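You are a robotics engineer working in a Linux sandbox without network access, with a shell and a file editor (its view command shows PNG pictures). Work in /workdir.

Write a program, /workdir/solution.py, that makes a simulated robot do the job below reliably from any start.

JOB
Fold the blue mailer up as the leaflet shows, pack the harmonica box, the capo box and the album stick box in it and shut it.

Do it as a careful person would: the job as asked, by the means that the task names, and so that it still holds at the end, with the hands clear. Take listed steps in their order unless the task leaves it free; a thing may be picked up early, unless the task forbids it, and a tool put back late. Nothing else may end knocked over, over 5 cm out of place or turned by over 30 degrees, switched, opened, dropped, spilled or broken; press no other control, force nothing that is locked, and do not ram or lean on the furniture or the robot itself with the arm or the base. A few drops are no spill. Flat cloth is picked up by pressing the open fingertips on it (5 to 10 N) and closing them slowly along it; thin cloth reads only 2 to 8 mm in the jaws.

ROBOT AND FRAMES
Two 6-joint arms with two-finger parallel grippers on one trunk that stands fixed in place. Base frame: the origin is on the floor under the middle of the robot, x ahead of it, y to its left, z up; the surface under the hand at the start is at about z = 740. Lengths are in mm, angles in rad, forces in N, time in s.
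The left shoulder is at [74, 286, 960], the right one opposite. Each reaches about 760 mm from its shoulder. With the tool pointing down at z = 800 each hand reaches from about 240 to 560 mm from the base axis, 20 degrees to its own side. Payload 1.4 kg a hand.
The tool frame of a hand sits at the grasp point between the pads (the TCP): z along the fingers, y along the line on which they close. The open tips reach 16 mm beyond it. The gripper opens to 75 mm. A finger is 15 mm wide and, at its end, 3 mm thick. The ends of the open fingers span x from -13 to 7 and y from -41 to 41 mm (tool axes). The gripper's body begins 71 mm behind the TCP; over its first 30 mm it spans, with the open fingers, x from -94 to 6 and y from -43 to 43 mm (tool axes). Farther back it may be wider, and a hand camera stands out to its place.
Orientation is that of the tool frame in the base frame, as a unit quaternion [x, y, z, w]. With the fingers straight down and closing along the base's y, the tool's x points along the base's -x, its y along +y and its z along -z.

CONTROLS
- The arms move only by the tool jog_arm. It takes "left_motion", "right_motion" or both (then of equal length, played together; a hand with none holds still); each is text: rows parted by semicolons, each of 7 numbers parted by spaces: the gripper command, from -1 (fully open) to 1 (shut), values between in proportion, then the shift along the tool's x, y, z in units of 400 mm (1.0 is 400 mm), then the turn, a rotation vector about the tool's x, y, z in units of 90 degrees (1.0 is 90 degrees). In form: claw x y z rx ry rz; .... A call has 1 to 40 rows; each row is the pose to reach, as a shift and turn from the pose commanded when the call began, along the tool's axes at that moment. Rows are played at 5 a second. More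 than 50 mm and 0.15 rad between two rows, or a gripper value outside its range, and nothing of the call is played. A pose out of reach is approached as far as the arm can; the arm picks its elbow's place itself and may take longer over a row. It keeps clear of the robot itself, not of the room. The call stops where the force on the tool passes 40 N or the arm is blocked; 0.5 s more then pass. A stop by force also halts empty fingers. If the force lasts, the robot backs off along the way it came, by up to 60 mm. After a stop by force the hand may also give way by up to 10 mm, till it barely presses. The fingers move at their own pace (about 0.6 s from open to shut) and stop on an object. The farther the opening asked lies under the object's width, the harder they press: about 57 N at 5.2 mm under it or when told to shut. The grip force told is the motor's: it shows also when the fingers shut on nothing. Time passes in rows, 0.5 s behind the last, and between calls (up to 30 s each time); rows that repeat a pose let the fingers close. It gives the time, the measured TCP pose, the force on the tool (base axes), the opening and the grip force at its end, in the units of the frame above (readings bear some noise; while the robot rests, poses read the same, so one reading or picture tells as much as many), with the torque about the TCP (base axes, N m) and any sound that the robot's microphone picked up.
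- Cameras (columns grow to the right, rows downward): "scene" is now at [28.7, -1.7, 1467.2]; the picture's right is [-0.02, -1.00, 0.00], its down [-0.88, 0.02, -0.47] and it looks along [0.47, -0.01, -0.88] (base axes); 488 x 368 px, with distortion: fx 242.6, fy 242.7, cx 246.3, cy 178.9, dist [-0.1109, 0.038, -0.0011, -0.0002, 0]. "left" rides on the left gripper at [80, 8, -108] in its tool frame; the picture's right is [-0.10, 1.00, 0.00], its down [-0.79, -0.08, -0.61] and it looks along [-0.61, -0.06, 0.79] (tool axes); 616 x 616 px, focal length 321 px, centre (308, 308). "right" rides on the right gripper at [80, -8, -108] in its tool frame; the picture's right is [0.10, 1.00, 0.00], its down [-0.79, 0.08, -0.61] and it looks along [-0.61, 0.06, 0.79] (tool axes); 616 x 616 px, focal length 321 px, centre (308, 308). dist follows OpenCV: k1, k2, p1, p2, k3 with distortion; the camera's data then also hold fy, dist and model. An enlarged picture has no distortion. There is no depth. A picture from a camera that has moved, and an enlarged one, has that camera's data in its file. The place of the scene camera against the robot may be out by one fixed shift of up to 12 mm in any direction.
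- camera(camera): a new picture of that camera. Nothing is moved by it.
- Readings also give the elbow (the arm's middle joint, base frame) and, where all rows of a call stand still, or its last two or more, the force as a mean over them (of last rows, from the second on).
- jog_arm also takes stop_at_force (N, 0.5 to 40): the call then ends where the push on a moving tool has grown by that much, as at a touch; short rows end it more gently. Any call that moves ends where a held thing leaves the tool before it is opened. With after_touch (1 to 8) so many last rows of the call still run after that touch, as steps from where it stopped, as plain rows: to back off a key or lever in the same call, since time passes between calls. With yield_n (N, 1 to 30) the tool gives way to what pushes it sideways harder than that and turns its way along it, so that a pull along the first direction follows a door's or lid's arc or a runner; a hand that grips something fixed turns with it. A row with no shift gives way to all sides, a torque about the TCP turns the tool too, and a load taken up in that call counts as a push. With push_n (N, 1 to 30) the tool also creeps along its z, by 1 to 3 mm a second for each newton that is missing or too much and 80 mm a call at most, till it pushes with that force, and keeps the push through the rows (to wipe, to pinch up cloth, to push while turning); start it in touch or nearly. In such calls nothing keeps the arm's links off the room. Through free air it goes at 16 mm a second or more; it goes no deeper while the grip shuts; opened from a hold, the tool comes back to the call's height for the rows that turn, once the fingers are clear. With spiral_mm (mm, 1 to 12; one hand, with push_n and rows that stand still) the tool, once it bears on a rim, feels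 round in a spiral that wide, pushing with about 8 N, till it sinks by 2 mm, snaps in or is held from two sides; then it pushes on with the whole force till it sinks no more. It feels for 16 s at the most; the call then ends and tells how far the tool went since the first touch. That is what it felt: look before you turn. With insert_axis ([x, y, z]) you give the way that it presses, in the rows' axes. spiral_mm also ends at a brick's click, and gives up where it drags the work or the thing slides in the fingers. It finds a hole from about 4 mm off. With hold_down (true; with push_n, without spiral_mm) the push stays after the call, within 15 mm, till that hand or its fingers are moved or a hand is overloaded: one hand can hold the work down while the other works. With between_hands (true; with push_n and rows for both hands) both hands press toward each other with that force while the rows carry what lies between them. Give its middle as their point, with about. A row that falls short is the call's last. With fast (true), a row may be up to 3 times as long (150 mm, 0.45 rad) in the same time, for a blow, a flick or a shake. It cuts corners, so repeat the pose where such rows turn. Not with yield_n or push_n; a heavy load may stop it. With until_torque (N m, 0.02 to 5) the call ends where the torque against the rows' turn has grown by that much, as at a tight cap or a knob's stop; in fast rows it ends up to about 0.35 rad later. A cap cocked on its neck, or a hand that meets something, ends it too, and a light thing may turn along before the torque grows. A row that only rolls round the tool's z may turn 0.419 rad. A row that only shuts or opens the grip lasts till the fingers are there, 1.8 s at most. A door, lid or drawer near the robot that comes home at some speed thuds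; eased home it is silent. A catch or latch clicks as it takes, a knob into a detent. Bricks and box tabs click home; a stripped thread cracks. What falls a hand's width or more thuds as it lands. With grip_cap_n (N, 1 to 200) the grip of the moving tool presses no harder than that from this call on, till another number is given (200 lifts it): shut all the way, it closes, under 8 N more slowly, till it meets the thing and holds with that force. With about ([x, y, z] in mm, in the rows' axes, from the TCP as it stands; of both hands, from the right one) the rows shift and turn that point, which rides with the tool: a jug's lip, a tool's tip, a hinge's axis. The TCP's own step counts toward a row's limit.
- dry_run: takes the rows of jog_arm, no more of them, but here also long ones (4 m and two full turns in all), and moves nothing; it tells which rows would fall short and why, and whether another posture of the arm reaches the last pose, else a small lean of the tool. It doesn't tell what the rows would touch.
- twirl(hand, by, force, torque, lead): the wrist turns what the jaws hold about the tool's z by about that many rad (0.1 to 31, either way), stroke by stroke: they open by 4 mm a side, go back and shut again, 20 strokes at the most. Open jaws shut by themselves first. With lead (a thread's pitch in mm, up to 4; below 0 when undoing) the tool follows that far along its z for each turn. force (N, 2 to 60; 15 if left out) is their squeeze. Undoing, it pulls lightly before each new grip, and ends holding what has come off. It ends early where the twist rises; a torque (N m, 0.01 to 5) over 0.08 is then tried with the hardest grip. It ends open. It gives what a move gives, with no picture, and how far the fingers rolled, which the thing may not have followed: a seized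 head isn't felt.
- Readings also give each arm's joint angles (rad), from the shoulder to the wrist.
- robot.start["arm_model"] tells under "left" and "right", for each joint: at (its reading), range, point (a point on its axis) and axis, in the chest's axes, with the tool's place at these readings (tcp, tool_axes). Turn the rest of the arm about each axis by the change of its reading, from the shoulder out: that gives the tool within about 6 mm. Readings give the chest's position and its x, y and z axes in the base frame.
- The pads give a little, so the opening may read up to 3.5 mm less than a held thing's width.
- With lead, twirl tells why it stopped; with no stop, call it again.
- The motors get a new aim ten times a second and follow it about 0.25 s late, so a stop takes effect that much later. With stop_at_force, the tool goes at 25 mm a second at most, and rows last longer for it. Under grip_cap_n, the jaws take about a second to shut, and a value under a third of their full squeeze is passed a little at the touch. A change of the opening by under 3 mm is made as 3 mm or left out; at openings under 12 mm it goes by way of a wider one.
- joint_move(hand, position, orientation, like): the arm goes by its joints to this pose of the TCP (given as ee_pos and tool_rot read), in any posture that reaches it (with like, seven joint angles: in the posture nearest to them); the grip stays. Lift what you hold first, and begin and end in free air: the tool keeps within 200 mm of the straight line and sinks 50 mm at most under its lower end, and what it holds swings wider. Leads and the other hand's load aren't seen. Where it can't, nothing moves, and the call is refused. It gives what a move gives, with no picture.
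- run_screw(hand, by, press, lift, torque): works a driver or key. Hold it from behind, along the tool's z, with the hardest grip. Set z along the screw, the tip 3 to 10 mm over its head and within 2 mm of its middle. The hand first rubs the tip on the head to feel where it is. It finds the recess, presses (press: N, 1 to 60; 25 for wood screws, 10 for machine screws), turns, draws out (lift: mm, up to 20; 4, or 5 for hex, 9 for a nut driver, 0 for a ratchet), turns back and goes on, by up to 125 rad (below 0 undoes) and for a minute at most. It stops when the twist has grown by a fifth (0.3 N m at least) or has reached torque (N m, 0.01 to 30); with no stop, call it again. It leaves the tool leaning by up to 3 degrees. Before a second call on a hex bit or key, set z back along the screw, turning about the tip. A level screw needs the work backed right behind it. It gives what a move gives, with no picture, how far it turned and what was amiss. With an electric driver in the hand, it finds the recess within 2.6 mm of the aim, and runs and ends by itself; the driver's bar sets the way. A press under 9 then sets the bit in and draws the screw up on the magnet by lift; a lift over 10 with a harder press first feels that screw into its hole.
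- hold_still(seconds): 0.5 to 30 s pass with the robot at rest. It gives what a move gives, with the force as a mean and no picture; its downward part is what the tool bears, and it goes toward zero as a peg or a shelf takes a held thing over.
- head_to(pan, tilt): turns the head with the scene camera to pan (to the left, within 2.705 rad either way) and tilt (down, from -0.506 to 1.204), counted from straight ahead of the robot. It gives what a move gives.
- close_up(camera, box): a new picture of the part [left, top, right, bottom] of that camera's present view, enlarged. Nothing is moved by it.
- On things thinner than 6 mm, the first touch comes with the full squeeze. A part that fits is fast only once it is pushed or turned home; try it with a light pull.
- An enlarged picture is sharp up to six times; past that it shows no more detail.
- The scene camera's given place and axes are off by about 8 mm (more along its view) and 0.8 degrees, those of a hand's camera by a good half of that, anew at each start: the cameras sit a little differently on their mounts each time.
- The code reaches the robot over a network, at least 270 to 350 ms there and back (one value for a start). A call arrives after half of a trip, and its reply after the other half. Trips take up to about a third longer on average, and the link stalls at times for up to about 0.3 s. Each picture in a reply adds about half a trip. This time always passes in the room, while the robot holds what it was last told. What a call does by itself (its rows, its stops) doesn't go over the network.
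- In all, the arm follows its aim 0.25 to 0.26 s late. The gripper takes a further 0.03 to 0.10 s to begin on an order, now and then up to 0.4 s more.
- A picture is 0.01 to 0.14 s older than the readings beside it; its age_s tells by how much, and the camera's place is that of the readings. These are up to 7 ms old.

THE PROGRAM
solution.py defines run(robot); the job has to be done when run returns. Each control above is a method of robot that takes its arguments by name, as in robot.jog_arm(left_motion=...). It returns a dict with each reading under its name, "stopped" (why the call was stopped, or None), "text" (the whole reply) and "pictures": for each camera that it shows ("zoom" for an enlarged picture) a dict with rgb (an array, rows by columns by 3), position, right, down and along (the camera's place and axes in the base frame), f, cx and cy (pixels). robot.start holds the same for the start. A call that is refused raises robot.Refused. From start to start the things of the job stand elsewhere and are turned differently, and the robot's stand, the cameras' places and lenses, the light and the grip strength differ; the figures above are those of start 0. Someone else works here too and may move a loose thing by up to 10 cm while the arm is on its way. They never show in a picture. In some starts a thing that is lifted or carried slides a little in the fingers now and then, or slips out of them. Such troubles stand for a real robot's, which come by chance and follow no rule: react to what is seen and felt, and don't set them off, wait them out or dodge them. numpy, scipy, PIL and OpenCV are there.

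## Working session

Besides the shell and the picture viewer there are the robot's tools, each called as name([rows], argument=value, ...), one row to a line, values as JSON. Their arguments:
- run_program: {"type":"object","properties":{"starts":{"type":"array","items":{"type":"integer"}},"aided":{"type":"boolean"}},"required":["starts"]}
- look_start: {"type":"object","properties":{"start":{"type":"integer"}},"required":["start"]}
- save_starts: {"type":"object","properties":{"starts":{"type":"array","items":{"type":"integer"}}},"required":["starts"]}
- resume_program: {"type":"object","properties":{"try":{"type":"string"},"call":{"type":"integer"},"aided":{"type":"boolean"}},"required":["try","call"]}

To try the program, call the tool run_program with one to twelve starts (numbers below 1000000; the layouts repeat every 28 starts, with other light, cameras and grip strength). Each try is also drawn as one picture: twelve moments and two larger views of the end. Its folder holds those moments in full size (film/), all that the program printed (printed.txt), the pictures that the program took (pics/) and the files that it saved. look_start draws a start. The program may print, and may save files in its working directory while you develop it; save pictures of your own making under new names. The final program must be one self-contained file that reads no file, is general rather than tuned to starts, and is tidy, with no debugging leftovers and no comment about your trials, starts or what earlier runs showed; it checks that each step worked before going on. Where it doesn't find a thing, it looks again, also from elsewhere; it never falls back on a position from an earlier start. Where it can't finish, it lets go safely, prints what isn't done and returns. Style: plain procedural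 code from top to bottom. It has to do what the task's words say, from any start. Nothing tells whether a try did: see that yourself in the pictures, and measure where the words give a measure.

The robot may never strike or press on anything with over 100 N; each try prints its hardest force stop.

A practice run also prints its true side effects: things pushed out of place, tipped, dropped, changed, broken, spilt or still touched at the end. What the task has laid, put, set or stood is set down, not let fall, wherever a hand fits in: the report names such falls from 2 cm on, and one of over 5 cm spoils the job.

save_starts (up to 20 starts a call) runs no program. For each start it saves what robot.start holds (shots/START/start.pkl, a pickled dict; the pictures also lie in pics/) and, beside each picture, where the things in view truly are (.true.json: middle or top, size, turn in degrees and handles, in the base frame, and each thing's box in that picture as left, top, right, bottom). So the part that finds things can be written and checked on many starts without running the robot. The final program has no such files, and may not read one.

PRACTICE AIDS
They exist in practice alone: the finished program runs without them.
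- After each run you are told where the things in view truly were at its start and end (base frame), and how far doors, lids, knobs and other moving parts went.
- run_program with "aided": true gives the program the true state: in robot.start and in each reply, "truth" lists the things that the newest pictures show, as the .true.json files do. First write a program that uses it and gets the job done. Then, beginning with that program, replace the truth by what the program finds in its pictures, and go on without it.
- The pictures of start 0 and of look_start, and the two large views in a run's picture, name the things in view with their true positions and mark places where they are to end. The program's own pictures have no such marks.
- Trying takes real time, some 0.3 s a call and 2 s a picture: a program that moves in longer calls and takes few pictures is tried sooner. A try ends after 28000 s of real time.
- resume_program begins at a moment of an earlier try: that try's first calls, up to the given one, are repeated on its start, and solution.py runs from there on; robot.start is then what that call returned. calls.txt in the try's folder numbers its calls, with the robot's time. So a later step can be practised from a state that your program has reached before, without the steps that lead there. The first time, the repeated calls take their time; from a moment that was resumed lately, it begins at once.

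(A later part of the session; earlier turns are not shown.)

```bash
cd /workdir; wc -l src/*.py *.py
```

```text
   351 src/a_arm.py
    51 src/ab_card.py
   305 src/b_see.py
   122 src/bb_look.py
   153 src/c_hands.py
   269 src/d_fold.py
    11 build.py
   112 chk.py
   109 dbg.py
     9 e.py
    47 mock.py
    26 mont.py
    15 off.py
    20 rect.py
    42 scan.py
  1042 solution.py
     9 t.py
    16 t2.py
    28 t3.py
    32 tv.py
  2769 total
```

```bash
cd /workdir; cat src/a_arm.py
```

```text
"""Fold the blue mailer, pack the three boxes and shut it.

Lengths are in mm and angles in degrees unless a name says otherwise.  The mailer's
frame has its origin on the table under the middle of the floor panel, u to the
right along its long side, v toward its back wall and z up.
"""
import cv2
import numpy as np
from scipy.ndimage import map_coordinates
from scipy.optimize import least_squares
from scipy.spatial.transform import Rotation

TABLE = 740.0
HANDS = ("left", "right")
JOINTS = [0, 1, 3, 4, 5, 6]
OPEN = 75.0
TIP = np.array([1.0, 0.0, 16.0])
PALM = np.array([6.0, 0.0, -71.0])
UP = np.array([0.0, 0.0, 1.0])
STIFFNESS = np.array([80.0, 80.0, 80.0, 12.0, 12.0, 12.0])  # N m per rad
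SAG = np.array([0.0, 1.0, 2.1, 7.3, 14.0, 2.0]) / 1000  # rad per N m, beyond the readings
BACKLASH = np.array([2.9, 1.3, 0.4, 0.3, 0.3, 1.1]) / 1000  # rad
STATE = {}


class Trouble(Exception):
    """A step of the job could not be done."""


# ---------------------------------------------------------------- geometry

def unit(v):
    v = np.asarray(v, float)
    return v / np.linalg.norm(v)


def spin(vector):
    """Rotation matrix of a rotation vector in radians."""
    return cv2.Rodrigues(np.asarray(vector, float))[0]


def spin_of(matrix):
    """Rotation vector of a rotation matrix."""
    return Rotation.from_matrix(matrix).as_rotvec()


def turn(axis, degrees):
    return spin(unit(axis) * np.radians(degrees))


def sin(degrees):
    return np.sin(np.radians(degrees))


def cos(degrees):
    return np.cos(np.radians(degrees))


def axes(pointing, closing):
    """Tool axes with the fingers along `pointing` and the jaws closing along `closing`."""
    z = unit(pointing)
    y = unit(np.asarray(closing, float) - z * np.dot(closing, z))
    return np.column_stack([np.cross(y, z), y, z])


# ---------------------------------------------------------------- the arms

def call(name, **arguments):
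    reply = getattr(STATE["robot"], name)(**arguments)
    if "left_ee_pos" in reply:
        STATE["reading"] = reply
        STATE["clicks"] += sum(line.count("click") for line in reply["text"].splitlines() if line.startswith("heard"))
    return reply


def motors(hand):
    return np.array(STATE["reading"][hand + "_joint angles"])[JOINTS]


def joints(hand):
    return motors(hand) - BACKLASH * STATE[hand]["way"]


def opening(hand):
    return STATE["reading"][hand + "_opening"]


def set_up_arm(hand, start):
    model = start["arm_model"][hand]
    chest = np.array(start["chest position"])
    axis = np.array(model["axis"])[JOINTS]
    arm = STATE[hand] = {
        "at": np.array(model["at"])[JOINTS],
        "range": np.array(model["range"])[JOINTS],
        "point": np.array(model["point"])[JOINTS] + chest,
        "axis": axis / np.linalg.norm(axis, axis=1)[:, None],
        "tcp": np.array(model["tcp"]) + chest,
        "tool": Rotation.from_matrix(np.array(model["tool_axes"]).T).as_matrix(),
        "errors": np.zeros(18),
        "play": np.array([7, 22, 13, 12, 12, 11]) / 1000,
        "bias": np.zeros(6),
        "way": np.zeros(6),
        "grip": OPEN,
        "force": np.zeros(3),
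        "lags": [],
    }
    arm.update(goal=motors(hand), sent=motors(hand))


def chain(hand, q):
    """Tool pose, joint points and joint axes as the motors' readings give them."""
    arm = STATE[hand]
    rotation, shift, points, directions = np.eye(3), np.zeros(3), [], []
    for point, axis, angle in zip(arm["point"], arm["axis"], q - arm["at"]):
        points.append(rotation @ point + shift)
        directions.append(rotation @ axis)
        step = spin(axis * angle)
        shift = shift + rotation @ (point - step @ point)
        rotation = rotation @ step
    return rotation @ arm["tcp"] + shift, rotation @ arm["tool"], np.array(points), np.array(directions)


def true_chain(hand, q, errors=None):
    """The same with the arm's sag and its calibrated joint offsets and mounting error."""
    errors = STATE[hand]["errors"] if errors is None else errors
    p, tool, points, directions = chain(hand, q + errors[:6])
    arms = 1.2 * (p + tool @ [-35, 0, -110] - points)  # kg mm about each joint
    arms[1:3] += 0.95 * points[3] + 0.45 * points[2] - 1.4 * points[1:3]
    arms[1] += 0.6 * (points[2] - points[1])
    sag = (SAG * 0.00981 * (arms[:, 0] * directions[:, 1] - arms[:, 1] * directions[:, 0]))[:, None] * directions
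    p, tool = p + np.cross(sag, p - points).sum(0), spin(sag.sum(0)) @ tool
    lean, foot = spin(errors[9:12]), points[0]
    return (lean @ (p - foot) + foot + errors[6:9], lean @ tool,
            (points - foot) @ lean.T + foot + errors[6:9], directions @ lean.T)


def pose(hand):
    """Where the tool is now."""
    return true_chain(hand, joints(hand))[:2]


def aim(hand):
    """Where the tool was last asked to be."""
    return true_chain(hand, STATE[hand]["goal"])[:2]


def solve(hand, p, tool, q=None, margin=0.04):
    """Joint angles for a tool pose, and by how many mm they miss it."""
    limits = STATE[hand]["range"]
    low, high = limits[:, 0] + margin, limits[:, 1] - margin
    if q is None:
        q = np.array([0.0, 0.7, 1.2, 0.8, 1.57, 0.0])
    for _ in range(40):
        at, now, points, directions = true_chain(hand, q)
        miss = np.r_[p - at, 100 * spin_of(tool @ now.T)]
        if np.linalg.norm(miss) < 0.05:
            break
        jacobian = np.vstack([np.cross(directions, at - points).T, 100 * directions.T])
        step = np.linalg.solve(jacobian.T @ jacobian + 20 * np.eye(6), jacobian.T @ miss)
        free = ~(((q <= low) & (step < 0)) | ((q >= high) & (step > 0)))
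        if not free.all():
            jacobian = jacobian * free
            step = np.linalg.solve(jacobian.T @ jacobian + 20 * np.eye(6), jacobian.T @ miss)
        if np.abs(step).max() < 1e-4:
            break
        q = np.clip(q + step * min(1, 0.4 / np.abs(step).max()), low, high)
    return q, np.linalg.norm(miss)


def swing(hand, q):
    """Go by the joints; this also tells the robot's own aim afresh."""
    arm = STATE[hand]
    p, tool = chain(hand, q)[:2]
    call("joint_move", hand=hand, position=p.tolist(),
         orientation=Rotation.from_matrix(tool).as_quat().tolist(), like=np.insert(q, 2, 0).tolist())
    arm.update(goal=q.copy(), sent=q.copy(), way=np.zeros(6), force=np.zeros(3))


def take_up_aims(reply, moving):
    """After a call that was cut short, start afresh from where the arms are; a hand that held on presses again."""
    for hand in HANDS:
        if "commanded pose is now the measured one" in reply["text"]:
            STATE[hand].update(sent=motors(hand), way=np.zeros(6))
            if hand in moving:
                STATE[hand].update(goal=joints(hand), force=np.zeros(3))
        elif hand in moving:
            swing(hand, motors(hand))
    for hand in HANDS:
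        arm = STATE[hand]
        if hand not in moving and arm["force"].any():
            play({hand: [(arm["goal"], arm["grip"], arm["force"])]})


def send(rows, **options):
    """Play rows of (joint angles, opening) for one hand or both; True if all were played."""
    count = len(next(iter(rows.values())))
    for first in range(0, count, 40):
        motions = {}
        for hand, part in rows.items():
            p0, tool0 = chain(hand, STATE[hand]["sent"])[:2]
            lines = []
            for q, grip in part[first:first + 40]:
                p, tool = chain(hand, q)[:2]
                row = [1 - 2 * grip / OPEN, *(tool0.T @ (p - p0) / 400), *(spin_of(tool0.T @ tool) / (np.pi / 2))]
                lines.append(" ".join("%.5f" % x for x in row))
            motions[hand + "_motion"] = ";".join(lines)
            STATE[hand].update(sent=q, grip=grip)
        reply = call("jog_arm", **motions, **options)
        if reply["stopped"] or "out of reach" in reply["text"]:
            take_up_aims(reply, rows)
            return False
    return True


def levers(hand, q):
    """How far the point that presses goes for each radian of each joint, and the joints' axes."""
    p, tool, points, directions = true_chain(hand, q)
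    return np.cross(directions, p + tool @ STATE[hand].get("presses with", TIP) - points), directions


def strain(hand, q, force):
    """How far the joints' aims must lie beyond them for the fingertips to give this force.

    The force is cut down where the tool would trail its aim so far that the arm counts as blocked.
    """
    if not force.any():
        return np.zeros(6)
    lever, directions = levers(hand, q)
    give = lever @ force / 1000 / STIFFNESS
    return give * min(1, 0.27 / np.linalg.norm(give @ directions))


def play(paths, rest=2, **options):
    """Follow paths of (joint angles, opening, force), leading each joint by its friction play."""
    aims = {}
    for hand, path in paths.items():
        arm = STATE[hand]
        aims[hand] = [(arm["sent"], arm["grip"])]
        for q, grip, force in path:
            way = np.clip(arm["way"] + (q - arm["goal"]) / 0.002, -1, 1)
            led = q + strain(hand, q, force) + way * arm["play"] + arm["bias"]
            aims[hand].append((np.clip(led, arm["range"][:, 0] + 0.01, arm["range"][:, 1] - 0.01), grip))
            arm.update(goal=q, way=way, force=force)
    rows = {hand: [] for hand in paths}
    for k in range(1, len(next(iter(aims.values())))):
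        parts = 1
        for hand in paths:
            (p0, tool0), (p1, tool1) = (chain(hand, aims[hand][i][0])[:2] for i in (k - 1, k))
            need = max(np.linalg.norm(p1 - p0) / 46, np.linalg.norm(spin_of(tool0.T @ tool1)) / 0.14)
            parts = max(parts, int(np.ceil(need)))
        for hand in paths:
            (q0, _), (q1, grip) = aims[hand][k - 1:k + 1]
            rows[hand] += [(q0 + (q1 - q0) * (i + 1) / parts, grip) for i in range(parts)]
    return send({hand: part + part[-1:] * rest for hand, part in rows.items()}, **options)


def move(left=None, right=None, step=35.0, rest=2, **options):
    """Go in straight lines through waypoints (place, axes, opening, force); None keeps a value."""
    ways = {hand: way if isinstance(way, list) else [way]
            for hand, way in zip(HANDS, (left, right)) if way is not None}
    last = {hand: (*aim(hand), STATE[hand]["grip"], STATE[hand]["force"]) for hand in ways}
    angles = {hand: STATE[hand]["goal"] for hand in ways}
    paths = {hand: [] for hand in ways}
    for k in range(max(len(way) for way in ways.values())):
        ahead, count = {}, 1
        for hand, way in ways.items():
            given = (*way[min(k, len(way) - 1)], None, None, None)
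            ahead[hand] = [old if new is None else new for old, new in zip(last[hand], given)]
            shift = np.linalg.norm(ahead[hand][0] - last[hand][0])
            twist = np.linalg.norm(spin_of(last[hand][1].T @ ahead[hand][1]))
            press = np.linalg.norm(ahead[hand][3] - last[hand][3])
            count = max(count, int(np.ceil(max(shift / step, twist / 0.115, press / 4) - 0.02)))
        for hand in ways:
            (p0, tool0, _, force0), (p1, tool1, grip, force1) = last[hand], ahead[hand]
            twist = spin_of(tool0.T @ tool1)
            for share in np.arange(1, count + 1) / count:
                angles[hand], miss = solve(hand, p0 + (p1 - p0) * share, tool0 @ spin(twist * share), angles[hand])
                STATE["miss"] = max(STATE.get("miss", 0), miss)
                paths[hand].append((angles[hand], min(grip, OPEN), force0 + (force1 - force0) * share))
        last = ahead
    return play(paths, rest, **options)


def lack(hand):
    """How far the fingertips are short of their aim."""
    (p, tool), (p_aim, tool_aim) = pose(hand), aim(hand)
    return p_aim - p + (tool_aim - tool) @ TIP


def follow(most=8.0, level=False, **ways):
    """Go through waypoints against a resistance, adding the force that it turns out to need.

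    `most` limits that force; with `level` the push downward is left as it is given.
    """
    mask = np.array([1, 1, not level])
    extra = {hand: np.zeros(3) for hand in ways}
    for stage in zip(*ways.values()):
        if not move(**{hand: (*w[:3], w[3] + extra[hand]) for hand, w in zip(ways, stage)}, step=14, rest=1):
            return False
        for hand in ways:
            lever = levers(hand, STATE[hand]["goal"])[0]
            give = lever.T @ (lever / STIFFNESS[:, None]) / 1000
            extra[hand] += 0.7 * mask * np.linalg.solve(give + 0.5 * np.eye(3), mask * lack(hand))
            extra[hand] *= min(1, most / (np.linalg.norm(extra[hand]) + 1e-9))
    return True


def travel(left=None, right=None, rest=2):
    """Go by the joints to (joint angles, opening), both hands together."""
    goals = {hand: goal for hand, goal in zip(HANDS, (left, right)) if goal is not None}
    count = 1 + int(max(np.abs(q - STATE[hand]["goal"]).max() for hand, (q, _) in goals.items()) / 0.09)
    return play({hand: [(STATE[hand]["goal"] + (q - STATE[hand]["goal"]) * (i + 1) / count, grip, np.zeros(3))
                        for i in range(count)] for hand, (q, grip) in goals.items()}, rest)


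def settle(*hands, within=1.0, tries=3):
    """In free air, work off what the tools still lack of their aims."""
    for _ in range(tries):
        rows = {}
        for hand in hands:
            arm = STATE[hand]
            (p, tool), (p_aim, tool_aim) = pose(hand), aim(hand)
            if np.linalg.norm(p - p_aim) < within and np.linalg.norm(spin_of(tool.T @ tool_aim)) < 0.02 * within:
                continue
            lack = arm["goal"] - joints(hand)
            way = np.where(np.abs(lack) > 0.0012, np.sign(lack), arm["way"])
            onward = way * arm["way"] > 0.5
            led = np.where(onward, arm["sent"] + lack * (np.abs(lack) > 0.0012),
                           arm["goal"] + 0.9 * way * arm["play"] + arm["bias"])
            arm["way"] = way
            led = arm["sent"] + np.clip(led - arm["sent"], -0.04, 0.04)
            rows[hand] = [(np.clip(led, arm["range"][:, 0] + 0.01, arm["range"][:, 1] - 0.01), arm["grip"])] * 2
        if not rows:
            return
        send(rows)


def note_lag(hand):
    """Learn the joints' friction play from where a free move has come to rest."""
    arm = STATE[hand]
    arm["lags"].append((arm["way"].copy(), arm["sent"] - joints(hand)))
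    way, lag = (np.array(column) for column in zip(*arm["lags"]))
    for j in range(6):
        used = np.abs(way[:, j]) > 0.99
        rows = np.vstack([np.column_stack([way[used, j], np.ones(used.sum())]), [[0.5, 0], [0, 0.7]]])
        fit = np.linalg.lstsq(rows, np.r_[lag[used, j], 0.5 * arm["play"][j], 0], rcond=None)[0]
        arm["play"][j], arm["bias"][j] = np.clip(fit, [0, -0.012], [0.04, 0.012])


def park_angles(hand):
    return np.array([-0.65, 0.15, 1.6, 1.3, 1.57, -0.5])
```

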